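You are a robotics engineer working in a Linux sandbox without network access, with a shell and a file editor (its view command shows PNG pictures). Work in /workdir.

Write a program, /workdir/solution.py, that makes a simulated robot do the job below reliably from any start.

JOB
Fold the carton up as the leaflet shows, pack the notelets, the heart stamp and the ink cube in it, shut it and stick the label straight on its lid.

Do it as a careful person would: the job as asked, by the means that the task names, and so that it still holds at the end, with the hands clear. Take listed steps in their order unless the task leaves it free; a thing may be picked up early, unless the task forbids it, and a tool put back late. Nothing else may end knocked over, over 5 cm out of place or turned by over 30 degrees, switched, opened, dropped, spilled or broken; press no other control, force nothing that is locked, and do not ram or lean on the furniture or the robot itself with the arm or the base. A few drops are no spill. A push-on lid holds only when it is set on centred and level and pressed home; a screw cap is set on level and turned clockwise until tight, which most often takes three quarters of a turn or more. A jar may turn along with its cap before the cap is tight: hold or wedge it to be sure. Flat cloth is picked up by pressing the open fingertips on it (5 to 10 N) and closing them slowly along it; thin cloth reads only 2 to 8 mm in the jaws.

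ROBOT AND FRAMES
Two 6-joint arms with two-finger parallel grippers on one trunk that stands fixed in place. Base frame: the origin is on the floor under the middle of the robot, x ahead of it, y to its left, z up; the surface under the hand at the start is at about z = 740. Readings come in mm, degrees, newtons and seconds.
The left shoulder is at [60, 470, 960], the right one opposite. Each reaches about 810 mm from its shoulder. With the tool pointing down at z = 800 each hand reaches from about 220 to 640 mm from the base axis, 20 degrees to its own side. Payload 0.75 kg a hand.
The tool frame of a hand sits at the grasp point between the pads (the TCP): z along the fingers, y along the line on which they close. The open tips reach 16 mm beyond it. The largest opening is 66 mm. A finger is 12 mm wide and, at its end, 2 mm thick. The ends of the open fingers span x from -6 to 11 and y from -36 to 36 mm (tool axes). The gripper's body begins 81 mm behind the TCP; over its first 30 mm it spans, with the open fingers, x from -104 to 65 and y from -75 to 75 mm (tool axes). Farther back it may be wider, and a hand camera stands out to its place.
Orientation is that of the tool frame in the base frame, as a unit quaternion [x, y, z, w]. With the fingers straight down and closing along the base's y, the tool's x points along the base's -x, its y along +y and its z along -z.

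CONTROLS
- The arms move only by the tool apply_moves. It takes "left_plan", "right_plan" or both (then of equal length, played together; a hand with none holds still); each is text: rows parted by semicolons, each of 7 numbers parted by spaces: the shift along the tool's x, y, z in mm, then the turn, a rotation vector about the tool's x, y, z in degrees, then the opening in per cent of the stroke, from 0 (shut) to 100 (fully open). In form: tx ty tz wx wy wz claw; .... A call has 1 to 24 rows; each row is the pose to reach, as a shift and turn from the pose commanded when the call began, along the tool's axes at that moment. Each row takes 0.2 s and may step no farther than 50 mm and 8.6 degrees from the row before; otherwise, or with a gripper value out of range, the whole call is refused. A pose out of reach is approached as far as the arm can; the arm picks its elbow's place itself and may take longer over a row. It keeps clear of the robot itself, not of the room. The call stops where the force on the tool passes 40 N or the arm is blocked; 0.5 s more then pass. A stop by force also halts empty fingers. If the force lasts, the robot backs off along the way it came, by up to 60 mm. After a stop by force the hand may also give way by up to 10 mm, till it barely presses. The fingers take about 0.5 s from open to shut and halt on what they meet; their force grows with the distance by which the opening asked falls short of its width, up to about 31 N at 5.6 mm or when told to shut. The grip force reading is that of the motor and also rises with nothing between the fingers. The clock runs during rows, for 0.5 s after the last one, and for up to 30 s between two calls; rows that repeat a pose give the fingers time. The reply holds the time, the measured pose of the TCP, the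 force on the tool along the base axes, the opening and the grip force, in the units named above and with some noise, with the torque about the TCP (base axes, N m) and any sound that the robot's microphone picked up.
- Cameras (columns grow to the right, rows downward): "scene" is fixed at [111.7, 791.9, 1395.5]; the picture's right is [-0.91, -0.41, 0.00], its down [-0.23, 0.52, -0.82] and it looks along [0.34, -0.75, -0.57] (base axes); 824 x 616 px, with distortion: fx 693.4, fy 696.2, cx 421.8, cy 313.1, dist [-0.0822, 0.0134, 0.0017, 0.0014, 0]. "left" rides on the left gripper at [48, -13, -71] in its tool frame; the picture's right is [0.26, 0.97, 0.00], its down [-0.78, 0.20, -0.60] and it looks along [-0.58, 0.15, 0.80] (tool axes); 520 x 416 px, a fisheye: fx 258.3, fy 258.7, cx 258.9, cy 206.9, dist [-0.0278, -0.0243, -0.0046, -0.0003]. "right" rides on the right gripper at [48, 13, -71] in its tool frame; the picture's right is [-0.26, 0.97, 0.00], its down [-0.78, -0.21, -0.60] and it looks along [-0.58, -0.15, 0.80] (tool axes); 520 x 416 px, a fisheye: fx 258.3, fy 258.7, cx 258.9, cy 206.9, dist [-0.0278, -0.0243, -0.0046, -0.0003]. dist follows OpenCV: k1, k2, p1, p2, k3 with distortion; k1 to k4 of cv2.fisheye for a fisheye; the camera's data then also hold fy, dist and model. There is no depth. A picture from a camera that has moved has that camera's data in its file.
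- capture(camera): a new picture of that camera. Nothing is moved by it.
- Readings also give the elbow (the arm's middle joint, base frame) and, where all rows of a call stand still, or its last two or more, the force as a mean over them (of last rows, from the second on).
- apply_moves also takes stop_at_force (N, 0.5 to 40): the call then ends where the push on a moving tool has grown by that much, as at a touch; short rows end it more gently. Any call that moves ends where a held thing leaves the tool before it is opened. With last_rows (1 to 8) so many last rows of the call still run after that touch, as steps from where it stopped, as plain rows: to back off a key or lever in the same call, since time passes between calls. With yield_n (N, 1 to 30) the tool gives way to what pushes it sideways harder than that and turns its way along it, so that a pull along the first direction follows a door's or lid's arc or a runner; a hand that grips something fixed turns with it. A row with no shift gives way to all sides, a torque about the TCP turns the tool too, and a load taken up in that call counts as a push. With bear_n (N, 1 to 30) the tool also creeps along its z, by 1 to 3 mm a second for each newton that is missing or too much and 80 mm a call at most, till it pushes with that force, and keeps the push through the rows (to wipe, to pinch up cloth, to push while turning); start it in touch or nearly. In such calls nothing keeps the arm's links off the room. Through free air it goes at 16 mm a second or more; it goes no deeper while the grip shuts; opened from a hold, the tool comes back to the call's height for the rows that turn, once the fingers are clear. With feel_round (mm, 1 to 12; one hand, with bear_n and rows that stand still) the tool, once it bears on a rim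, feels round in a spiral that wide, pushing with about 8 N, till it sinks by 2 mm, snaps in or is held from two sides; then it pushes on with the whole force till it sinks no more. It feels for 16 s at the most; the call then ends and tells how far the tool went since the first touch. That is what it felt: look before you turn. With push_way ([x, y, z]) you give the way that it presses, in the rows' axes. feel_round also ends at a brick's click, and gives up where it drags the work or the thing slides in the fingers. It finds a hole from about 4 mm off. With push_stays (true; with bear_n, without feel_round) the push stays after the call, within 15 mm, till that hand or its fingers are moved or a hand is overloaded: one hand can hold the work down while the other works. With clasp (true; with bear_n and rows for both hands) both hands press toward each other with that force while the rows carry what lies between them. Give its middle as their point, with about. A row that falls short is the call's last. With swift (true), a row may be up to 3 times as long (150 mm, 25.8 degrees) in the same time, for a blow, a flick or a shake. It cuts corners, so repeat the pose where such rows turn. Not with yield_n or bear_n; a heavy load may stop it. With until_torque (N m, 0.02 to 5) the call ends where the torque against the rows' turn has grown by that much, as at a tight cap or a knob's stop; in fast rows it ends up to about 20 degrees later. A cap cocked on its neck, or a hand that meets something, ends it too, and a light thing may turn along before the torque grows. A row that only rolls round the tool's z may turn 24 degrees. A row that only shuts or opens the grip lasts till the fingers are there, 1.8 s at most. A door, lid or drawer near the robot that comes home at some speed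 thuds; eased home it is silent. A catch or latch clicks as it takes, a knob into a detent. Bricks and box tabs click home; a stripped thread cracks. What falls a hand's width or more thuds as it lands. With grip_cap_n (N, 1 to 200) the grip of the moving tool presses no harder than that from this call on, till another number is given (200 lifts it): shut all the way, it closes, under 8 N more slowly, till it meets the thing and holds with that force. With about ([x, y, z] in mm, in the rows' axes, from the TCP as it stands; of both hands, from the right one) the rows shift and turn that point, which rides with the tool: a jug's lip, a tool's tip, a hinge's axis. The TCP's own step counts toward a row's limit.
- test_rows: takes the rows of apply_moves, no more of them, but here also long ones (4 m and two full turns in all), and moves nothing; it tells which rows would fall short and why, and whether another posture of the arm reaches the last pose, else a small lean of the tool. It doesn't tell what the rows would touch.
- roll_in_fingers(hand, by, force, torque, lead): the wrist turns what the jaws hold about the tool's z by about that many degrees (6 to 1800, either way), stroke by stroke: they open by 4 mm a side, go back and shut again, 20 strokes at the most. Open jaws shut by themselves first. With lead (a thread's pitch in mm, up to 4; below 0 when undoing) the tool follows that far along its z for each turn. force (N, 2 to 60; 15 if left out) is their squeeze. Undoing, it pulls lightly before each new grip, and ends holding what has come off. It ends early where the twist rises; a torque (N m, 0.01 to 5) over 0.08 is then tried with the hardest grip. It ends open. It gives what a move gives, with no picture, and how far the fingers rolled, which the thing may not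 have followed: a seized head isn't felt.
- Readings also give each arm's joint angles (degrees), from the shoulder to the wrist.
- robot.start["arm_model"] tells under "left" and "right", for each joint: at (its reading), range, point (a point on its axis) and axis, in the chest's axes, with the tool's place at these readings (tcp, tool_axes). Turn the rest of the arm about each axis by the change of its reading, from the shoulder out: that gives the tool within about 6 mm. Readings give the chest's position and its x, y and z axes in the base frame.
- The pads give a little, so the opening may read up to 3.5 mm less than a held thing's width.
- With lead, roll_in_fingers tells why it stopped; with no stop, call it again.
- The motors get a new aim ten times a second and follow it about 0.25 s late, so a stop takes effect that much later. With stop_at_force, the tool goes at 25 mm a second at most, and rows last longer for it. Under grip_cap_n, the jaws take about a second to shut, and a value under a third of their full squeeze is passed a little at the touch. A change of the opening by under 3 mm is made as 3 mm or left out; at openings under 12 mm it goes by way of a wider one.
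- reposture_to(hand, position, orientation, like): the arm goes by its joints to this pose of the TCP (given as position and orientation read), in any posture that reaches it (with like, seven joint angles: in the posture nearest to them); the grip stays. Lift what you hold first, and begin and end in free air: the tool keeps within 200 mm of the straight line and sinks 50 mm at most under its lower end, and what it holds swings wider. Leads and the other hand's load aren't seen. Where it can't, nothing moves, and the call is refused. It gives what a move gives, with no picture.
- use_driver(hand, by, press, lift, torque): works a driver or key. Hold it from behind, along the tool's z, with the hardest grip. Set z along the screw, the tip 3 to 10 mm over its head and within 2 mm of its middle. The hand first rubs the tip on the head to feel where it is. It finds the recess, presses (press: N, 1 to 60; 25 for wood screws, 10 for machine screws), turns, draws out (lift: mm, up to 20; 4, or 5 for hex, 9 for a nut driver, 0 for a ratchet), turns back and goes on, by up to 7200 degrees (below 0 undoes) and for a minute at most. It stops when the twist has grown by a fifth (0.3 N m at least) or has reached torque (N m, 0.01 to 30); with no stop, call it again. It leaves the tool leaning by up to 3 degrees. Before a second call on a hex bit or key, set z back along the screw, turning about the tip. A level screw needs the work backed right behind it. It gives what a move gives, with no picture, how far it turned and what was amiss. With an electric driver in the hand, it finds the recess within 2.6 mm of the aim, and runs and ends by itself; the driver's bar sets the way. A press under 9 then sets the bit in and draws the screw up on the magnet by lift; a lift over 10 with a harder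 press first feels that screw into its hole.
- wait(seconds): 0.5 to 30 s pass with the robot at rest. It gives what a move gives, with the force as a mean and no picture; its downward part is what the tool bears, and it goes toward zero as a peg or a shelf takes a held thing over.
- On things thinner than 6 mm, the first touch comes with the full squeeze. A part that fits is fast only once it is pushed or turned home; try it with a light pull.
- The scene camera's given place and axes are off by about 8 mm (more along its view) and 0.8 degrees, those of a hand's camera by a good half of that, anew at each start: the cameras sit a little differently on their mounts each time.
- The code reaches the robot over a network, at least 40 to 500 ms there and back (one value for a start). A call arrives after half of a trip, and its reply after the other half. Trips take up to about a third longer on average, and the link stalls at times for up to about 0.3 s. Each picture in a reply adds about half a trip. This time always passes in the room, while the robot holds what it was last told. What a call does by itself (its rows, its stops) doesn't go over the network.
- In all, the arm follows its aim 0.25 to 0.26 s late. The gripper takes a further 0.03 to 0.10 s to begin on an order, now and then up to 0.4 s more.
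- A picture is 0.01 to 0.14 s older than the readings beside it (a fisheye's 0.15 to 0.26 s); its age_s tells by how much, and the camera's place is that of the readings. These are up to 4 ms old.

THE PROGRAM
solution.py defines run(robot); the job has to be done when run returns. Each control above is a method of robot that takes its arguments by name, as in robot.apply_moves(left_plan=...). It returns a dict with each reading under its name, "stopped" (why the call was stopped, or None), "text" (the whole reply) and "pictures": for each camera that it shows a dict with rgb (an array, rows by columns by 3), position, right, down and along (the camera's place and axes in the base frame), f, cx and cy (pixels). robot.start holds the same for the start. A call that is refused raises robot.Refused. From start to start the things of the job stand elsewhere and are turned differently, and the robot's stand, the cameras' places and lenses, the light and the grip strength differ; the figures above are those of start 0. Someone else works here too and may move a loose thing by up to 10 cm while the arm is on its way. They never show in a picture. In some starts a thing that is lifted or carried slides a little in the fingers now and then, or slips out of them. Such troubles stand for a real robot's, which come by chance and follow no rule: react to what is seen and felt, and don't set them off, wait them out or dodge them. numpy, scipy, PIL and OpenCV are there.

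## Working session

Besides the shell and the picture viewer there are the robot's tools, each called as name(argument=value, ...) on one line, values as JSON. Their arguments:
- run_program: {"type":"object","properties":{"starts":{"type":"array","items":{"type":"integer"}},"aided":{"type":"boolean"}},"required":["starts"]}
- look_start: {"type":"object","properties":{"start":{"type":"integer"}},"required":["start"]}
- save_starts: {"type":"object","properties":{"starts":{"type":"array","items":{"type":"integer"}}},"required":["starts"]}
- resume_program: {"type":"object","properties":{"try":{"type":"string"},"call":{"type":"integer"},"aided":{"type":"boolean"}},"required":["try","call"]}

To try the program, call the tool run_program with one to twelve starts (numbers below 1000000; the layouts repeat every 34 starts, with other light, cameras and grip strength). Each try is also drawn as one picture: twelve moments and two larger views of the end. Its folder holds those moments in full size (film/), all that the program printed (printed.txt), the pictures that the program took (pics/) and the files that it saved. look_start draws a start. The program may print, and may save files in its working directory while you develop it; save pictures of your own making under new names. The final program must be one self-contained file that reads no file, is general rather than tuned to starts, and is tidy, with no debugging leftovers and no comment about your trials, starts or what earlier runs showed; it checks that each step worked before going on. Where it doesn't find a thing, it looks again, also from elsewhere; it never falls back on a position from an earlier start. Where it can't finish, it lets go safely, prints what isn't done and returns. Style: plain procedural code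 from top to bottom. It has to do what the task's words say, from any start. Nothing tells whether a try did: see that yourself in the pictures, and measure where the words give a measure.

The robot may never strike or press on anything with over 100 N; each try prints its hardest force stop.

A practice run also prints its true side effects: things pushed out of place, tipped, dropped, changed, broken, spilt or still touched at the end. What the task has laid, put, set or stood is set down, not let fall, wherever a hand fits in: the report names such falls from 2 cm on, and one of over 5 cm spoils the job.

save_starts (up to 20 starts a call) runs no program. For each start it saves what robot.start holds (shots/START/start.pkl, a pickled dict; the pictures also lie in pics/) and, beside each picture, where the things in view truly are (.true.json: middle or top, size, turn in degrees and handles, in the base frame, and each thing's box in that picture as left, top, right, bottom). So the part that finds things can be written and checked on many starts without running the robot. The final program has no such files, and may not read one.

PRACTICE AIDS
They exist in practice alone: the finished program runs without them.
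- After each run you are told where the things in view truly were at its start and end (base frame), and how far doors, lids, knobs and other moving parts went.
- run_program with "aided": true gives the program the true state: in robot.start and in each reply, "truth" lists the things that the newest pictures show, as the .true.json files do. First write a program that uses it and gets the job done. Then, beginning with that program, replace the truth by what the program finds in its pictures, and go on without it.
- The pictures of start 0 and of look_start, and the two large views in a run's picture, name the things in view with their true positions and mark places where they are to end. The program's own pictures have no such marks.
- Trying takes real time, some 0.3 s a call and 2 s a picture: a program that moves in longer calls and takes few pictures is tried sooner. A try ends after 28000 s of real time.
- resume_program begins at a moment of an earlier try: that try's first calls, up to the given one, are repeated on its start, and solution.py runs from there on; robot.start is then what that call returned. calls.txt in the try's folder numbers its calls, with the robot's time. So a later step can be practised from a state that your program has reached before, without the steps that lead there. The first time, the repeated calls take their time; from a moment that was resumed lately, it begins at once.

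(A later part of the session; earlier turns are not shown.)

```bash
cd /workdir/f; ls; wc -l a.py b.py c.py d.py e.py g.py; cat g.py
```

```text
a.py
allmock
b
b.py
c.py
d.py
dbg.py
e.py
fake.py
g.py
lg
off.py
old
sub.py
t1.py
t10.py
t11.py
t12.py
t13.py
t14.py
t15.py
t16.py
t17.py
t18.py
t19.py
t2.py
t20.py
t21.py
t22.py
t23.py
t24.py
t25.py
t26.py
t27.py
t3.py
t4.py
t5.py
t6.py
t7.py
t8.py
t9.py
x1.py
x2.py
x3.py
x4.py
  298 a.py
  226 b.py
  286 c.py
  166 d.py
  360 e.py
  756 g.py
 2092 total


# ---------------------------------------------------------------- bending panels

def chain(name):
    """The hinges from the base out to a panel."""
    return [] if name == 'base' else chain(PANELS[name][0]) + [name]


def angles_of(name):
    return tuple(S['angles'][hinge] for hinge in chain(name))


def clamped(grip, mark, width=0):
    """The pose that clamps a panel. A grip is (hand, panel, u, v on the blank); a mark is the hinges' angles and the hand's slant."""
    h, name, u, v = grip
    s = SIDE[h]
    R, t = fold(dict(zip(chain(name), mark)))[name]
    tool = R @ axes(-rot('z', s * mark[-1]) @ np.r_[PANELS[name][2], 0], [0, 0, s])
    return at(*(R @ [s * u, v, 0] + t), tool, width / 0.66, TIP - [0, s * max(width, CARD) / 2, 0])


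def bend_path(grip, marks):
    start = opened(clamped(grip, marks[0]), 36)
    return [back(start, 50), start] + sweep(clamped, grip, marks, 30)


def clamp(grip, mark, width, force):
    """Come in over a panel's free edge and shut the fingers on it."""
    h, pose = grip[0], opened(clamped(grip, mark), width)
    travel(h, back(pose, 50))
    go(h, pose, step=18, rest=0)
    go(h, opened(pose, 0), rest=3, grip_cap_n=force)


def close_under(grip, mark):
    """Shut the fingers on a panel while the one under it stays where it is."""
    follow({grip[0]: [clamped(grip, mark, width) for width in (32, 24, 16, 8, 0)]}, rest=3, grip_cap_n=14)


def let_go(grip, mark, width, distance=50):
    h, pose = grip[0], opened(clamped(grip, mark), width)
    S['angles'].update(zip(chain(grip[1]), mark))
    go(h, pose, rest=2, grip_cap_n=200)
    go(h, back(pose, distance), rest=0)


def overbend(grip, marks, seconds, **options):
    """Swing a clamped panel through the marks, give the crease time at the farthest, and let it go at the last."""
    farthest = np.argmax([max(mark[:-1]) for mark in marks])
    follow({grip[0]: sweep(clamped, grip, marks[:farthest + 1], 7)}, rest=0, **options)
    wait(seconds)
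    follow({grip[0]: sweep(clamped, grip, marks[farthest:], 8)})
    let_go(grip, marks[-1], 20)


def pinch_path(h, edge, v, roll):
    s = SIDE[h]
    return [finger_at(s * (edge + 5), v, 0, tilt(0, 0, -90), [s, 0, 0], 66), finger_at(s * (edge - 57), v, 0, tilt(-s * roll, 0, -90), [-s, 0, 0], 66)]


def pinch(h, edge, v, roll):
    """Catch a flat flap's edge with the outer fingertip and bend the flap up by rolling the hand about the inner one."""
    s, R = SIDE[h], tilt(SIDE[h] * S['lean'][h], 0, -90)
    start, inward = finger_at(s * (edge + 5), v, 0, R, [s, 0, 0], 66), [-s, 0, 0]
    travel(h, back(start, 0, 70))
    go(h, back(start, 0, 7), step=30, rest=0)
    go(h, start, step=3.6, push={h: ([0, 0, -9], TIP)}, rest=0)
    press(h, [0, 0, -18], pad(R, inward, 24), (0.75, 1))
    before = local(h)[0]
    send({h: [opened(S['command'][h], 42)] * 5}, grip_cap_n=11)
    width, S['joints'][h], slide = opening(h) + 1, read_joints(h), s * (local(h)[0] - before)
    # The lean shares the push between the fingers: the one that bears too little slides over the card.
    if slide > 1.5 or width < 50:
        S['lean'][h] = np.clip(S['lean'][h] + (0.7 if slide < -4 else -0.5), -1, 4)
    pivot, R = pad(R, inward, width), frame(S['place'])[1].T @ now(h)[1]
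    spot, rolled, caught = local(h, pivot), R, False
    if width > 50:
        path = [at(*spot, rot('y', -s * roll * t) @ R, 42 / 0.66, pad(R, inward, width - 3 * t * t)) for t in np.arange(1, 6) / 5]
        follow({h: path}, push={h: ([0, 0, -18], pivot)}, rest=0)
        rolled, caught = rot('y', -s * roll) @ R, opening(h) > 46
        if caught:
            wait(3)
        follow({h: path[-1:]}, push={h: ([0, 0, -5], pivot)})
    ends = [(4, rolled, min(100, (opening(h) + 3) / 0.66)), (8, rolled, 100), (50, rolled, 100), (80, R, 100)]
    go(h, *[at(*(spot + [0, 0, z]), tool, grip, pivot) for z, tool, grip in ends], turn=7, rest=0, grip_cap_n=200)
    return caught


def lift_edge(h, names, edge, v, roll):
    """Pinch a flat flap until its edge stands high enough for a finger to get under it."""
    caught = False
    for _ in range(5):
        if sum(S['angles'][name] for name in names) > (6 if caught else 14):
            return
        caught = pinch(h, edge, v, roll)
        S['angles'][names[-1]] += 16 * caught
        observe(h, None)
    raise Failed('the edge of the %s does not come up' % names[-1])


# ---------------------------------------------------------------- the front and back walls

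WALLS = {'front': (93, -71, [(0, 55, -10), (60, 42, -35), (90, 10, -62), (124, -5, -62), (82, 0, -75)]),
         'back': (99, 71, [(0, 55, 20), (50, 45, 42), (85, 15, 60), (104, 0, 60), (62, 0, 56)])}


def wall_plan(h, wall):
    """The grip on a wall's ear, the marks that raise the wall by it, and the way of the finger that scoops the ear up."""
    u, v, marks = WALLS[wall]
    grip = (h, '%s %s ear' % (h, wall), u, v)
    end = clamped(grip, marks[0], 40)
    R = frame(S['place'])[1].T @ end[1]
    return grip, marks, [finger_at(SIDE[h] * u, v * 72 / 71, z, R, [0, 0, -1], 40) for u, z in ((125, 60), (122, 4.5), (106, 4))] + [end]


def wall_paths(h, wall):
    grip, marks, scoop = wall_plan(h, wall)
    return [pinch_path(h, 114.5, grip[3] * 66 / 71, 32), scoop + sweep(clamped, grip, marks, 30) + [back(clamped(grip, marks[-1], 20), 50)]]


def raise_wall(wall):
    h = prepare(HANDS, lambda h: wall_paths(h, wall), on_flap)
    ear = '%s %s ear' % (h, wall)
    S['unsure'] = {wall: (0, 90), ear: (-10, 45)}
    for _ in range(3):
        observe(h)
        if S['angles'][wall] > 40:
            return
        lift_edge(h, [ear], 114.5, WALLS[wall][1] * 66 / 71, 32)
        grip, marks, scoop = wall_plan(h, wall)
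        travel(h, scoop[0])
        go(h, scoop[1], step=25, rest=0)
        go(h, *scoop[2:], step=6, rest=0)
        close_under(grip, marks[0])
        follow({h: sweep(clamped, grip, marks[:3], 6)}, rest=0)
        overbend(grip, marks[2:], 5, grip_cap_n=200)
        S['angles'].update({wall: marks[-1][0] - 8, ear: 8})
    raise Failed('the %s wall does not stay up' % wall)


def back_plan(h, goal=157):
    marks = [angles_of('lid'), (90, 0), (125, -35), (goal, 90 - goal), (102, -34), (92, -35)]
    return (h, 'lid', 48, 142), [mark + (-48,) for mark in marks]


def set_back_wall():
    """Press the back wall far over by the lid, so that it springs back to upright."""
    h = prepare(HANDS, lambda h: [bend_path(*back_plan(h))], on_flap)
    S['unsure'] = {'back': (30, 110), 'lid': (-50, 20), 'left back ear': (-45, 20), 'right back ear': (-45, 20)}
    for goal in (157, 161, 165):
        observe(h)
        if S['angles']['back'] > 82:
            return
        grip, marks = back_plan(h, goal)
        clamp(grip, marks[0], 46, 200)
        follow({h: sweep(clamped, grip, marks[:2], 6)}, rest=0)
        press(h, [0, 0, -6])
        top, force, M = local(h)[2], 12, frame(S['place'])[1]
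        follow({h: sweep(clamped, grip, marks[1:3], 8)}, rest=0, push={h: (M @ [0, -4, -8], TIP)})
        follow({h: sweep(clamped, grip, marks[2:4], 8)}, push={h: (M @ [0, -2, -force], TIP)})
        for _ in range(3):
            angle = 180 - np.degrees(np.arcsin(np.clip(1 - (top - local(h)[2]) / 50, 0, 1)))
            force += np.clip(0.9 * (goal - angle), -5, 6)
            follow({h: [aim(h) + (0,)] * 4}, push={h: ([0, 0, -force], TIP)})
        follow({h: sweep(clamped, grip, marks[3:5], 9)})
        let_go(grip, marks[5], 46, 70)
        S['angles'].update({'back': 89, 'left back ear': -33, 'right back ear': -33})
    raise Failed('the back wall does not stay upright')


def on_front(h, mark):
    """The shut fingertips on the outer face of the front wall, at the wall's angle."""
    R, t = fold({'front': mark[0]})['front']
    return at(*(R @ [SIDE[h] * 30, -84, -1.5] + t), tilt(SIDE[h] * 15, -14, own(h)), 0)


def set_front_wall():
    """Press the front wall far over with a fingertip, so that it springs back to upright."""
    h = prepare(HANDS, lambda h: [sweep(on_front, h, [[20], [153]], 30)], on_flap)
    S['unsure'] = {'front': (40, 110), 'left front ear': (-30, 20), 'right front ear': (-30, 20)}
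    for goal in (153, 157, 161):
        observe(h)
        start, M = S['angles']['front'] - 24, frame(S['place'])[1]
        if S['angles']['front'] > 82:
            return
        travel(h, back(on_front(h, [start]), 0, 60))
        go(h, on_front(h, [start]), step=20, rest=0)
        follow({h: sweep(on_front, h, [[start], [125]], 9)}, push={h: (M @ [0, 1.5, 0], TIP)}, rest=0)
        way, force = M @ unit([0, 0.45, -1.9]), 9
        follow({h: sweep(on_front, h, [[125], [goal]], 7.5)}, push={h: (force * way, TIP)})
        for _ in range(2):
            _, v, z = local(h)
            force += np.clip(0.9 * (goal - 1 - np.degrees(np.arctan2(z - CARD / 2, -46 - v))), -5, 6)
            follow({h: [aim(h) + (0,)] * 4}, push={h: (force * way, TIP)})
        follow({h: sweep(on_front, h, [[goal], [68]], 11)}, rest=0)
        go(h, back(aim(h), 0, 30), rest=0)
        S['angles'].update({'front': 89, 'left front ear': -15, 'right front ear': -15})
    raise Failed('the front wall does not stay upright')


# ---------------------------------------------------------------- the ears, the wings and the tuck flap

def flap_plan(h, name):
    """The grip on a flap and the marks that bend it far enough to stay folded."""
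    *parents, angle = start = angles_of(name)
    if name == 'tuck':
        wall = parents[0]
        return (h, name, 28, 208), [mark + (-22,) for mark in (start, (wall, -35, max(angle, 55)), (wall, -75, 115), (wall, -48, 66))]
    if name.endswith('wing'):
        first = start + (np.interp(parents[1], [-40, 0], [45, 70]),)
        return (h, name, 97, 152), [first] + [(parents[0], 0, a, 73) for a in (max(angle, 30), 148, 90)]
    if 'back' in name:
        return (h, name, 101, 69), [start + (np.interp(angle, [-30, 45], [56, 73]),), (90, max(angle, 45), 73), (90, 150, 81), (90, 92, 78)]
    # The hand leans away from the lid while its motor swings past it.
    first = start + (np.interp(angle, [20, 70], [-83, -95]),)
    return (h, name, 99, -69), [first, (90, max(angle, 75), -95), (90, 110, -95), (90, 150, -85), (90, 110, -95), (90, 92, -95)]


def fold_flap(name):
    hands, ear, wing = HANDS if name == 'tuck' else name.split()[:1], name.endswith('ear'), name.endswith('wing')
    h = prepare(hands, lambda h: [bend_path(*flap_plan(h, name))], on_flap if ear else on_side)
    S['unsure'] = {name: (-45, 110)} if ear else {'lid': (-55, 15), name: (-15, 100)}
    for _ in range(3):
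        observe(h, parked, along_wing if wing else None)
        if S['angles'][name] > (48 if name == 'tuck' else 70):
            return
        grip, marks = flap_plan(h, name)
        clamp(grip, marks[0], 30 if ear else 38, 14)
        overbend(grip, marks, 4)
        S['angles'].update({name: 62, 'lid': -37} if name == 'tuck' else {name: 85})
    raise Failed('the %s does not stay folded' % name)


# ---------------------------------------------------------------- the side walls

def side_plan(h):
    """The grip on a side flap, the marks that raise it, and the way of the finger that curls its end up."""
    s, grip = SIDE[h], (h, h + ' inner', 156, 0)
    marks = [(8, 11, 48, 0), (45, 8, 22, 0), (93, 3, 4, 0), (41, 3, 6, 0)]
    way = [(192, 60, 8), (192, 12, 8), (189, 2, 9), (177, 2, 9), (166, 20, 12), (151, 36, 16), (143, 39, 19)]
    return grip, marks, [finger_at(s * u, 0, z, tilt(s * lean, 0, -90), [s, 0, 0], 40) for u, z, lean in way] + [clamped(grip, marks[0], 40)]


def side_paths(h):
    grip, marks, curl = side_plan(h)
    return [pinch_path(h, 181, 6, 28), curl + sweep(clamped, grip, marks, 30) + [back(clamped(grip, marks[-1], 20), 50)]]


def raise_side(h):
    prepare([h], side_paths, on_base)
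    S['unsure'] = {h + ' outer': (0, 70), h + ' inner': (0, 45)}
    for _ in range(3):
        observe(h, front_view)
        if S['angles'][h + ' outer'] > 28:
            return
        lift_edge(h, chain(h + ' inner'), 181, 6, 28)
        grip, marks, curl = side_plan(h)
        travel(h, curl[0])
        go(h, curl[1], step=25, rest=0)
        go(h, *curl[2:], step=6, rest=0)
        close_under(grip, marks[0])
        overbend(grip, marks, 3)
    raise Failed('the %s side does not stay up' % h)


def on_inner(h, mark, off=0):
    """The inner fingertip on the outer face of an inner wall. A mark is the side's two angles, the lean, the opening and how far out it touches."""
    s, (outer, inner, lean, width, out) = SIDE[h], mark
    R, t = fold({h + ' outer': outer, h + ' top': inner / 2, h + ' inner': inner / 2})[h + ' inner']
    tool = tilt(s * lean, -8, -90)
    return at(*(R @ [s * (130.6 + out), 0, -off] + t), tool, width / 0.66, pad(tool, [-s, 0, 0], width + np.interp(outer + inner, [150, 190], [4, 0])))


def roll_marks(h):
    outer, top, inner = angles_of(h + ' inner')
    inner += top
    marks = [(88, 40, 25, 38, 26), (90, 90, 22, 39, 29), (90, 113, 18, 36, 33), (90, 145, 12, 27, 32), (90, 160, 6, 19, 30)]
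    if inner < 35:
        return [(outer, inner, 32, 38, 26)] + marks
    return [(outer, inner, 26, 44, 28), (90, max(inner, 90), 20, 38, 31)] + [mark for mark in marks[2:] if mark[1] > inner + 10]


def roll_path(h):
    marks = roll_marks(h)
    start = on_inner(h, marks[0], 16)
    return [back(start, 15, 40), start] + sweep(on_inner, h, marks, 11)


def latch(h):
    """Squeeze a rolled side wall flat while easing it up, then press it down until its tabs click."""
    s, R, z = SIDE[h], tilt(0, -8, -90), 21
    go(h, at(s * 69.5, 0, z, R, 15 / 0.66), step=4)
    for width in (11.8, 8.6, 5.2):
        for _ in range(4):
            z += 2
            follow({h: [at(s * (76.6 - max(width, 6) / 2), 0, z - d, R, width / 0.66) for d in (2, 1, 0)]}, push={h: ([0, 0, 5], TIP)})
            if opening(h) < max(width + 1.5, 6.2):
                break
    pose, S['joints'][h] = opened(now(h), 2.9), read_joints(h)
    follow({h: [pose]}, rest=3)
    for depth in (3, 6, 9, 12, 15):
        follow({h: [back(pose, 0, d - depth) for d in (1.5, 0)]}, push={h: ([0, 0, -14], TIP)})
        if S['clicked']:
            break
    press(h, [0, 0, 0])


def roll_side(h):
    prepare([h], lambda h: [roll_path(h)], on_base)
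    S['unsure'] = {h + ' outer': (20, 95), h + ' inner': (-40, 100)}
    for _ in range(3):
        observe(h, front_view)
        if min(angles_of(h + ' top')) > 80:
            S['angles'].update(dict.fromkeys(chain(h + ' inner'), 90))
            return
        path = roll_path(h)
        travel(h, path[0])
        go(h, path[1], step=15, rest=0)
< truncated lines 373-495 >
...its to the side of where it was gripped."""
    p, R = now(h)
    top = p + R @ PADS + [0, 0, SIZE[name][2] - 12]
    spot, likeness = find_top(look(h), name, top[2], top[:2] - 40, top[:2] + 40)
    shift = np.r_[spot[:2] - top[:2], 0]
    return shift - R[:, 1] * (shift @ R[:, 1]) if likeness > 0.65 and np.linalg.norm(shift) < 16 else np.zeros(3)


def pack_cube():
    """Go on with the cube that is under way, or else begin with the one that is farther off."""
    cubes = [name for name in ('heart stamp', 'ink cube') if name not in S['packed']]
    shoulder = S['model']['right']['point'][1]
    pack(max(cubes, key=lambda name: np.linalg.norm(S['things'][name][0] - shoulder) if name in S['things'] else np.inf))


# ---------------------------------------------------------------- shutting the lid

RAISED = 15    # the lid's angle while its tuck flap is folded under
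TUCKED = 128   # far enough for the tuck flap to pass the front wall, with spring left in it to hold the lid


def lid_way(angle):
    return np.array([np.sin(np.radians(angle)), -np.cos(np.radians(angle))])


def fork(h, mark):
    """The rear fingertip on the lid's outer face. A mark is the lid's angle, the lean, the opening and how far from the lid's end it touches."""
    lid, lean, width, low = mark
    v, z = np.array([46, 51.75]) - 89.5 * lid_way(lid) + low * lid_way(max(lid, lean)) + 0.8 * lid_way(max(lid, lean) + 90)
    return finger_at(SIDE[h] * 15, v, z, rot('x', lean) @ tilt(SIDE[h] * 12, 0, own(h)), [0, 1, 0], width)


def vee(h, mark):
    """One fingertip on the lid and one on the tuck flap, each at a fixed distance from their crease. A mark is the two angles."""
    lid, tuck = mark
    d = 27 * lid_way(lid) + 0.8 * lid_way(lid + 90) - 26 * lid_way(lid + tuck - 180) - 0.8 * lid_way(lid + tuck - 270)
    return fork(h, (lid, np.degrees(np.arctan2(d[1], d[0])), np.linalg.norm(d), 27))


def width_for(h, tuck):
    """The opening that gives the tuck flap this angle, with the fingertips where they have come to lie on the card."""
    R = frame(S['place'])[1].T @ now(h)[1]
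    rear, front = [local(h, pad(R, [0, way, 0], opening(h) - 1.6))[1:] - [46, 51.75] for way in (1, -1)]
    a, b = 89.5 - np.linalg.norm(rear), np.linalg.norm(front - 89.5 * unit(rear))
    return np.sqrt(a * a + b * b + 2 * a * b * np.cos(np.radians(tuck))) + 1.6


def shut_paths(h):
    """The way to the lid, round the tuck flap's edge, the fold that takes it under, down into the carton, off the flap, and the last push."""
    marks = [(min(S['angles']['lid'], -14), 2, 66, 27), (-12, 0, 66, 27), (RAISED, -14, 66, 22), (23, -47, 66, 18)]
    p, R, grip = fork(h, marks[0])
    start = (p + frame(S['place'])[1] @ [0, 9, 0], R, grip)
    return [[back(start, 0, 65), start], sweep(fork, h, marks, 6.5) + [fork(h, marks[-1])] * 2 + [vee(h, (RAISED, 56))] * 2,
            sweep(vee, h, [(RAISED, 56), (RAISED, 110)], 7), sweep(vee, h, [(RAISED, TUCKED), (72, TUCKED)], 4.5),
            sweep(fork, h, [(72, 45, 26, 27), (73, 20, 34, 27), (74, 0, 44, 27), (74, 0, 58, 27)], 7),
            sweep(fork, h, [(74, 0, 58, 27), (91, 0, 58, 27)], 3.2)]


def fold_under(h, path):
    """Squeeze the tuck flap toward the lid while pushing down, so that the two do not slip out of the fingers."""
    pinched = vee(h, (RAISED, TUCKED))
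    for force in (3, 6, 9):
        bear = {h: ([0, 0, -force], TIP)}
        follow({h: path}, push=bear)
        for _ in range(3):
            if 18 < width_for(h, TUCKED - 4) < opening(h):
                follow({h: [opened(pinched, min(width_for(h, TUCKED), opening(h) - 3) - 0.5)]}, push=bear, rest=2)
        if 19.5 < opening(h) < width_for(h, TUCKED - 8):
            follow({h: [pinched[:2] + (S['grip'][h],)]}, push={h: ([0, 0, -2], TIP)})
            return
        follow({h: [opened(path[0], 60)] * 3})
    raise Failed('the tuck flap slips out of the fingers')


def shut_lid():
    """Fold the tuck flap under between the fingers, lead it in behind the front wall and press the lid down."""
    if S['angles']['lid'] < 80:
        if S['angles']['tuck'] < 42:
            fold_flap('tuck')
        S['unsure'] = {'lid': (-55, 25), 'tuck': (10, 110)}
        h = prepare(HANDS, lambda h: [sum(shut_paths(h), [])[::2]], on_side)
        observe(h)
        if S['angles']['tuck'] < 42:
            raise Failed('the tuck flap has sprung back')
        S['unsure'] = {'lid': (-55, 92), 'tuck': (10, 110)}
        behind, upright, under, down, out, home = shut_paths(h)
        travel(h, behind[0])
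        go(h, behind[1], step=18, rest=0)
        follow({h: upright}, rest=0)
        if np.linalg.norm(now(h)[0] - aim(h)[0]) > 14:
            raise Failed('the lid does not come up between the fingers')
        fold_under(h, under)
        S['angles'].update(lid=28, tuck=TUCKED)
        bear, down = {h: ([0, 0, -3], TIP)}, [pose[:2] + (S['grip'][h],) for pose in down]
        follow({h: down[:3]}, push=bear, rest=0)
        release()
        follow({h: down[3:]}, push=bear, rest=0)
        follow({h: out}, push=bear, rest=0)
        follow({h: home}, push={h: ([0, 0, -6], TIP)}, rest=2)
        wait(6)
        S['angles'].update(lid=90, tuck=90)
        S['unsure'] = {'lid': (-55, 92)}
        press(h, [0, 0, 2])
        follow({h: [back(now(h), 0, z) + (S['grip'][h],) for z in (5, 12, 30, 60)]}, rest=0)
        observe(h)
    if S['angles']['lid'] < 80:
        raise Failed('the lid does not stay shut')
    S['angles'].update(lid=90, tuck=90)


# ---------------------------------------------------------------- the label

LID_TOP, LABEL_SPOT, HANGS = 50.5, (20, 0), 58   # the label stands out of the fingers by HANGS
LABEL_STYLES = list(product((55, 62), (0, -12, 12, -24, 24, -32), (180, 0)))


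def jaw(site, mark):
    """The lower fingertip at a mark (along the label, up, opening). A site is an origin, the label's axes and a style: slope, slant, camera side."""
    (origin, M, (slope, slant, side)), (along, up, width) = site, mark
    R = M @ rot('x', 90 - slope) @ rot('y', -slant) @ tilt(0, 0, side)
    return origin + M @ [0, along, up] - R @ pad(R, -M[:, 1], width), R, width / 0.66


def feeder_site(style):
    centre, M, _ = S['things']['label']
    return centre - 35 * M[:, 1], M, style


def lid_site(style, aside=0):
    origin, M = frame(S['place'])
    return origin + M @ [LABEL_SPOT[0] + aside, LABEL_SPOT[1] + 35, LID_TOP], M, style


def lay_pose(site, mark):
    """The label's far end at the site while the fingers sink; a mark is the slope of the label's chord and the length that stands out."""
    chord = mark[1] * (1 - np.radians(min(site[2][0] - mark[0], 42)) ** 2 / 10)
    return jaw(site, (-chord * np.cos(np.radians(mark[0])), chord * np.sin(np.radians(mark[0])), 0))


def free_pose(site, hangs, up, width):
    """The upper finger presses the label's near end on, so that the lower one can open away from its glue."""
    along = 25 - 0.945 * hangs - width * np.sin(np.radians(98))
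    return jaw(site[:2] + ((98,) + site[2][1:],), (along, up - width * np.cos(np.radians(98)), width))


def lay_path(style):
    site = lid_site(style)
    return [back(lay_pose(site, (style[0], HANGS)), 0, 40), lay_pose(site, (7, HANGS)), free_pose(site, HANGS, 0, 24), free_pose(site, HANGS, 30, 44)]


def peel_cost(h, style):
    path = [jaw(feeder_site(style), mark) for mark in [(-8, 35, 30), (-7, -10, 36), (10, 3, 0), (32, 80, 0)]]
    balls = np.vstack([hand_at(h, pose) for pose in path])
    gaps = np.min([box_gap(balls[:, :3], *thing) for key, thing in S['things'].items() if key not in ('label', 'feeder')], 0) - balls[:, 3]
    ease = min(joint_ease([(h, path)], S['place'][None])[0], gaps.min() - 4)
    return price(ease) + abs(style[1]) / 12 + (style[0] - 55) / 7


def peel_label(h):
    """Take the label by the end that hangs over the feeder's edge and peel it off."""
    view_thing(h, 'label')
    costs = {style: peel_cost(h, style) for style in LABEL_STYLES}
    style = arrange(costs, lambda style: [(h, lay_path(style))], costs.get)
    travel(h, jaw(feeder_site(style), (-8, 35, 30)))
    if spot_again(h, 'label') > 12:
        raise Failed('the label has been moved')
    site = feeder_site(style)
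    go(h, jaw(site, (-8, 20, 36)), jaw(site, (-7, -10, 36)), step=15)
    settle(h, 1.8, 2)
    go(h, jaw(site, (5, -10, 36)), jaw(site, (10, 2, 30)), step=4)
    follow({h: sweep(jaw, site, [(10, 2, 30), (14, 8, 0)], 4.5)}, rest=3, grip_cap_n=200)
    go(h, *[jaw(site, mark) for mark in [(17, 20, 0), (27, 42, 0), (35, 65, 0), (30, 90, 0)]], step=6)
    S['load'][h] = 'label', style, jaw(site, (10, 3, 0))


def label_in_hand(h, style):
    """Show the held label to the other hand; returns the style that lays it straight, the fingers' place across it and its free length."""
    travel(h, jaw((np.array([350, 50, TABLE + 175]), rot('z', 180), (60, style[1] / 2, style[2])), (0, 0, 0)))
    p, R = now(h)
    M = R @ (rot('y', -style[1]) @ tilt(0, 0, style[2])).T @ rot('x', -90)
    for x, z in ((350, 130), (325, 115), (375, 145)):
        visit(OTHER[h], over(x, -60, z, tilt(22, 0, 0)))
        pic = look(OTHER[h])
        pic['pose'] = M.T @ (pic['pose'][0] - p - R @ TIP), M.T @ pic['pose'][1]
        spot, likeness = find_top(pic, 'peeled label', 0, (-55, -30), (55, 80))
        turn = (spot[3] + 180) % 360 - 180
        if likeness > 0.55 and abs(turn) < 30:
            break
    else:
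        del S['load'][h]
        raise Failed('the label is not in the fingers')
    aside, along, _ = -rot('z', -turn) @ spot[:3]
    if abs(turn) < 2 and abs(35 - along - HANGS) < 7:
        return style, aside - np.clip(aside, -2, 2), HANGS
    return (style[0], style[1] + turn, style[2]), aside, 35 - along


def stick_label(h='left'):
    watcher = OTHER[h]
    if h not in S['load']:
        peel_label(h)
    stand_aside(watcher)
    style, aside, hangs = label_in_hand(h, S['load'][h][1])
    carry(h, lambda: lay_path(style))
    stand_aside(watcher)
    site = lid_site(style, aside)
    first = lay_pose(site, (style[0], hangs))
    go(h, back(first, 0, 28), back(first, 0, 13), step=8)
    settle(h, 1.2, 2)
    del S['load'][h]
    go(h, back(first, 0, 4), step=3, rest=0)
    follow({h: sweep(lay_pose, site, [(style[0] + 4, hangs), (7, hangs)], 3.5)})
    follow({h: [jaw(site, (-0.945 * hangs, 6.5, width)) for width in (5, 12, 18, 24)]})
    go(h, free_pose(site, hangs, 3, 24), rest=0, turn=5)
    pushing = {h: ([0, 0, -8], pad(aim(h)[1], site[1][:, 1], 24))}
    follow({h: [free_pose(site, hangs, 0, width) for width in (24, 24, 24, 24, 28, 32, 36, 40, 44)]}, push=pushing, rest=2)
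    go(h, free_pose(site, hangs, 8, 44), step=4, rest=0)
    go(h, free_pose(site, hangs, 40, 44), step=10, rest=0)


def on_label(v, up, width, side):
    return at(LABEL_SPOT[0], LABEL_SPOT[1] + v, LID_TOP - 1.6 + 0.04 * v + up, tilt(0, -8, side), width / 0.66)


def smooth_path(side):
    """The two ends of the label, and a view of it."""
    return [on_label(28, 0, 38, side), on_label(-28, 0, 38, side), on_label(28 * np.sign(side), 70, 66, side)]


def smooth_label():
    """Press the label on all over and check how it lies."""
    h, side = arrange(list(product(HANDS, (-90, 90))), lambda way: [(way[0], smooth_path(way[1]))])
    observe(OTHER[h])
    travel(h, on_label(28, 30, 13, side))
    for width, v in product((13, 38), (28, 14, 0, -14, -28)):
        go(h, back(aim(h), 0, 10), back(aim(h), 0, 11), on_label(v, 11, width, side), on_label(v, 2, width, side), step=15, rest=0)
        follow({h: [on_label(v, 0, width, side)] * 3}, push={h: ([0, 0, -6], TIP)}, rest=0)
    go(h, on_label(-28, 8, 38, side), on_label(-28, 40, 66, side), smooth_path(side)[-1], rest=0)
    origin = frame(S['place'])[0]
    spot, likeness = find_top(look(h), 'peeled label', TABLE + LID_TOP, origin[:2] - 110, origin[:2] + 110)
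    observe(h)
    if likeness < 0.62:
        raise Failed('the label is not seen on the lid')
    turn = (spot[3] - S['place'][2] + 180) % 360 - 180
    if abs(turn) > 5:
        print('The label sits %.0f degrees askew.' % abs(turn))


# ---------------------------------------------------------------- the job

def back_off():
    """Open the hands that carry nothing and draw both clear of the carton."""
    for h in HANDS:
        if h not in S['holds'] and now(h)[0][2] < TABLE + 210:
            press(h, [0, 0, 0])
            pose = now(h) + (S['grip'][h] if h in S['load'] else min(100, opening(h) / 0.66 + 30),)
            follow({h: [pose] * 3})
            for away in (back(pose, 35, 15), back(pose, 0, 40)):
                if posture(h, *away[:2]) is not None:
                    go(h, away, step=12, rest=0)
                    break
    release()


def insist(step, *arguments):
    """Do a step; after a mishap, back off, look again and begin it anew."""
    for attempt in range(5):
        try:
            if attempt:
                back_off()
                if step is not survey:
                    observe('right' if 'left' in S['load'] else 'left')
            step(*arguments)
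            S.update(unsure={}, shunned=[])
            return
        except (Failed, ValueError, S['robot'].Refused) as trouble:
            print('Trouble:', trouble)
            if attempt:
                S['shunned'].append(S['place'])
    raise Failed('five attempts have failed')


def withdraw():
    """Put back what a hand still carries and take both hands clear."""
    for h, (_, _, pose) in list(S['load'].items()):
        travel(h, back(pose, 0, 45))
        go(h, pose[:2], step=12)
        del S['load'][h]
        go(h, opened(pose, 66), back(opened(pose, 66), 0, 60), rest=2)
    back_off()
    for h in HANDS:
        visit(h, view_pose(h, ASIDE))


def run(robot):
    begin(robot)
    steps = [('finding the things', survey)]
    steps += [('raising the %s wall' % wall, raise_wall, wall) for wall in ('back', 'front')]
    steps += [('setting the back wall upright', set_back_wall), ('setting the front wall upright', set_front_wall)]
    steps += [('folding in the %s %s ear' % key, fold_flap, '%s %s ear' % key) for key in product(HANDS, ('front', 'back'))]
    steps += [('raising the %s side' % h, raise_side, h) for h in ('right', 'left')]
    steps += [('rolling in the %s side' % h, roll_side, h) for h in ('left', 'right')]
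    steps += [('folding the ' + name, fold_flap, name) for name in ('right wing', 'left wing', 'tuck')]
    steps += [('packing the notelets', pack, 'notelets'), ('packing the first cube', pack_cube), ('packing the second cube', pack_cube)]
    steps += [('shutting the lid', shut_lid), ('sticking the label on', stick_label), ('pressing the label down', smooth_label)]
    try:
        while steps:
            insist(*steps[0][1:])
            del steps[0]
    except Failed:
        print('Not done:', '; '.join(step[0] for step in steps))
    try:
        withdraw()
    except (Failed, robot.Refused) as trouble:
        print('The hands could not be taken clear:', trouble)
```

```bash
cd /workdir/f; sed -n 268,400p g.py
```

```text
    """The inner fingertip on the outer face of an inner wall. A mark is the side's two angles, the lean, the opening and how far out it touches."""
    s, (outer, inner, lean, width, out) = SIDE[h], mark
    R, t = fold({h + ' outer': outer, h + ' top': inner / 2, h + ' inner': inner / 2})[h + ' inner']
    tool = tilt(s * lean, -8, -90)
    return at(*(R @ [s * (130.6 + out), 0, -off] + t), tool, width / 0.66, pad(tool, [-s, 0, 0], width + np.interp(outer + inner, [150, 190], [4, 0])))


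def roll_marks(h):
    outer, top, inner = angles_of(h + ' inner')
    inner += top
    marks = [(88, 40, 25, 38, 26), (90, 90, 22, 39, 29), (90, 113, 18, 36, 33), (90, 145, 12, 27, 32), (90, 160, 6, 19, 30)]
    if inner < 35:
        return [(outer, inner, 32, 38, 26)] + marks
    return [(outer, inner, 26, 44, 28), (90, max(inner, 90), 20, 38, 31)] + [mark for mark in marks[2:] if mark[1] > inner + 10]


def roll_path(h):
    marks = roll_marks(h)
    start = on_inner(h, marks[0], 16)
    return [back(start, 15, 40), start] + sweep(on_inner, h, marks, 11)


def latch(h):
    """Squeeze a rolled side wall flat while easing it up, then press it down until its tabs click."""
    s, R, z = SIDE[h], tilt(0, -8, -90), 21
    go(h, at(s * 69.5, 0, z, R, 15 / 0.66), step=4)
    for width in (11.8, 8.6, 5.2):
        for _ in range(4):
            z += 2
            follow({h: [at(s * (76.6 - max(width, 6) / 2), 0, z - d, R, width / 0.66) for d in (2, 1, 0)]}, push={h: ([0, 0, 5], TIP)})
            if opening(h) < max(width + 1.5, 6.2):
                break
    pose, S['joints'][h] = opened(now(h), 2.9), read_joints(h)
    follow({h: [pose]}, rest=3)
    for depth in (3, 6, 9, 12, 15):
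        follow({h: [back(pose, 0, d - depth) for d in (1.5, 0)]}, push={h: ([0, 0, -14], TIP)})
        if S['clicked']:
            break
    press(h, [0, 0, 0])


def roll_side(h):
    prepare([h], lambda h: [roll_path(h)], on_base)
    S['unsure'] = {h + ' outer': (20, 95), h + ' inner': (-40, 100)}
    for _ in range(3):
        observe(h, front_view)
        if min(angles_of(h + ' top')) > 80:
            S['angles'].update(dict.fromkeys(chain(h + ' inner'), 90))
            return
        path = roll_path(h)
        travel(h, path[0])
        go(h, path[1], step=15, rest=0)
        follow({h: path[2:]}, rest=0)
        S['clicked'] = False
        for _ in range(3):
            if not S['clicked']:
                latch(h)
        send({h: [opened(S['command'][h], 40)] * 3})
        go(h, back(now(h), 55), rest=0)
        S['angles'].update(zip(chain(h + ' inner'), (90, 90, 90) if S['clicked'] else (60, 50, 50)))
    raise Failed('the %s inner wall does not click home' % h)


# ---------------------------------------------------------------- packing

SLOTS = {'left': (-26, 4), 'back': (26, 20.5), 'front': (26, -18.5)}
PADS = TIP - [0, 0, 7]


def view_thing(h, name):
    """Find a thing anew and look at it from close by."""
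    if name not in S['things']:
        search(name)
    x, y, z = S['things'][name][0]
    for lean in (0, 15, 30):
        pose = over(x - 25, y, z - TABLE + 85, tilt(0, -lean, -90))
        if is_free(h, pose):
            travel(h, pose)
            spot_again(h, name)
            return
    raise Failed('the %s is out of reach' % name)


def slot_of(name):
    """The notelets lie on the left; of the two cubes, the first goes to the back."""
    if name == 'notelets':
        return SLOTS['left']
    first = [other for other in S['packed'] if other not in (name, 'notelets')]
    return SLOTS['front' if first else 'back']


def put_pose(name, style):
    return at(*slot_of(name), CARD + 12, tilt(0, -style[0], style[1]), (SIZE[name][0] + 8) / 0.66, PADS)


def put_path(name, style):
    return [back(put_pose(name, style), 62), put_pose(name, style)]


def take_pose(name, style):
    """A style is the hand's lean and its camera's side in the carton, and how the thing is turned there."""
    centre, R, half = S['things'][name]
    R = R @ rot('z', style[2]) @ tilt(0, -style[0], style[1])
    return centre + [0, 0, 12 - half[2]] - R @ PADS, R, 100


def grasp_cost(h, name, style):
    take, put = take_pose(name, style), put_pose(name, style)
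    balls, inside = hand_at(h, take), hand_at(h, put)
    others = np.min([box_gap(balls[:, :3], *thing) for key, thing in S['things'].items() if key not in (name, 'board')], 0)
    walls = carton_points()
    walls = cKDTree(walls[walls[:, 2] > TABLE + 3])
    q, spare = postures(h, np.array([take[0], back(take, 0, 50)[0]]), np.array([take[1]] * 2))
    ease = min(spare.min() - 1.5, q[:, 4].min() - 8, (np.minimum(others, walls.query(balls[:, :3])[0]) - balls[:, 3]).min() - 2,
               (walls.query(inside[:, :3])[0] - inside[:, 3]).min())
    return price(ease) + style[0] / 20 + abs(q[0] - postures(h, *put[:2])[0]).max() / 100


def take(h, name):
    view_thing(h, name)
    turns = (0, 180) if name == 'notelets' else (0, 90, 180, 270)
    costs = {style: grasp_cost(h, name, style) for style in product(range(0, 36, 5), (-90, 90), turns)}
    origin, M = frame(S['place'])
    if all(abs((S['things'][name][0] - origin) @ M[:, :2]) < (70, 45)):
        style = min(costs, key=costs.get)   # it lies askew in the carton and would move along with that
    else:
        style = arrange(costs, lambda style: [(h, put_path(name, style))], costs.get)
    travel(h, back(take_pose(name, style), 0, 45))
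    if spot_again(h, name) > 12:
        raise Failed('the %s has been moved' % name)
    style = min([style[:2] + (turn,) for turn in turns], key=lambda style: np.linalg.norm(take_pose(name, style)[1] - aim(h)[1]))
    pose = take_pose(name, style)
    go(h, back(pose, 0, 25), pose, step=15)
```

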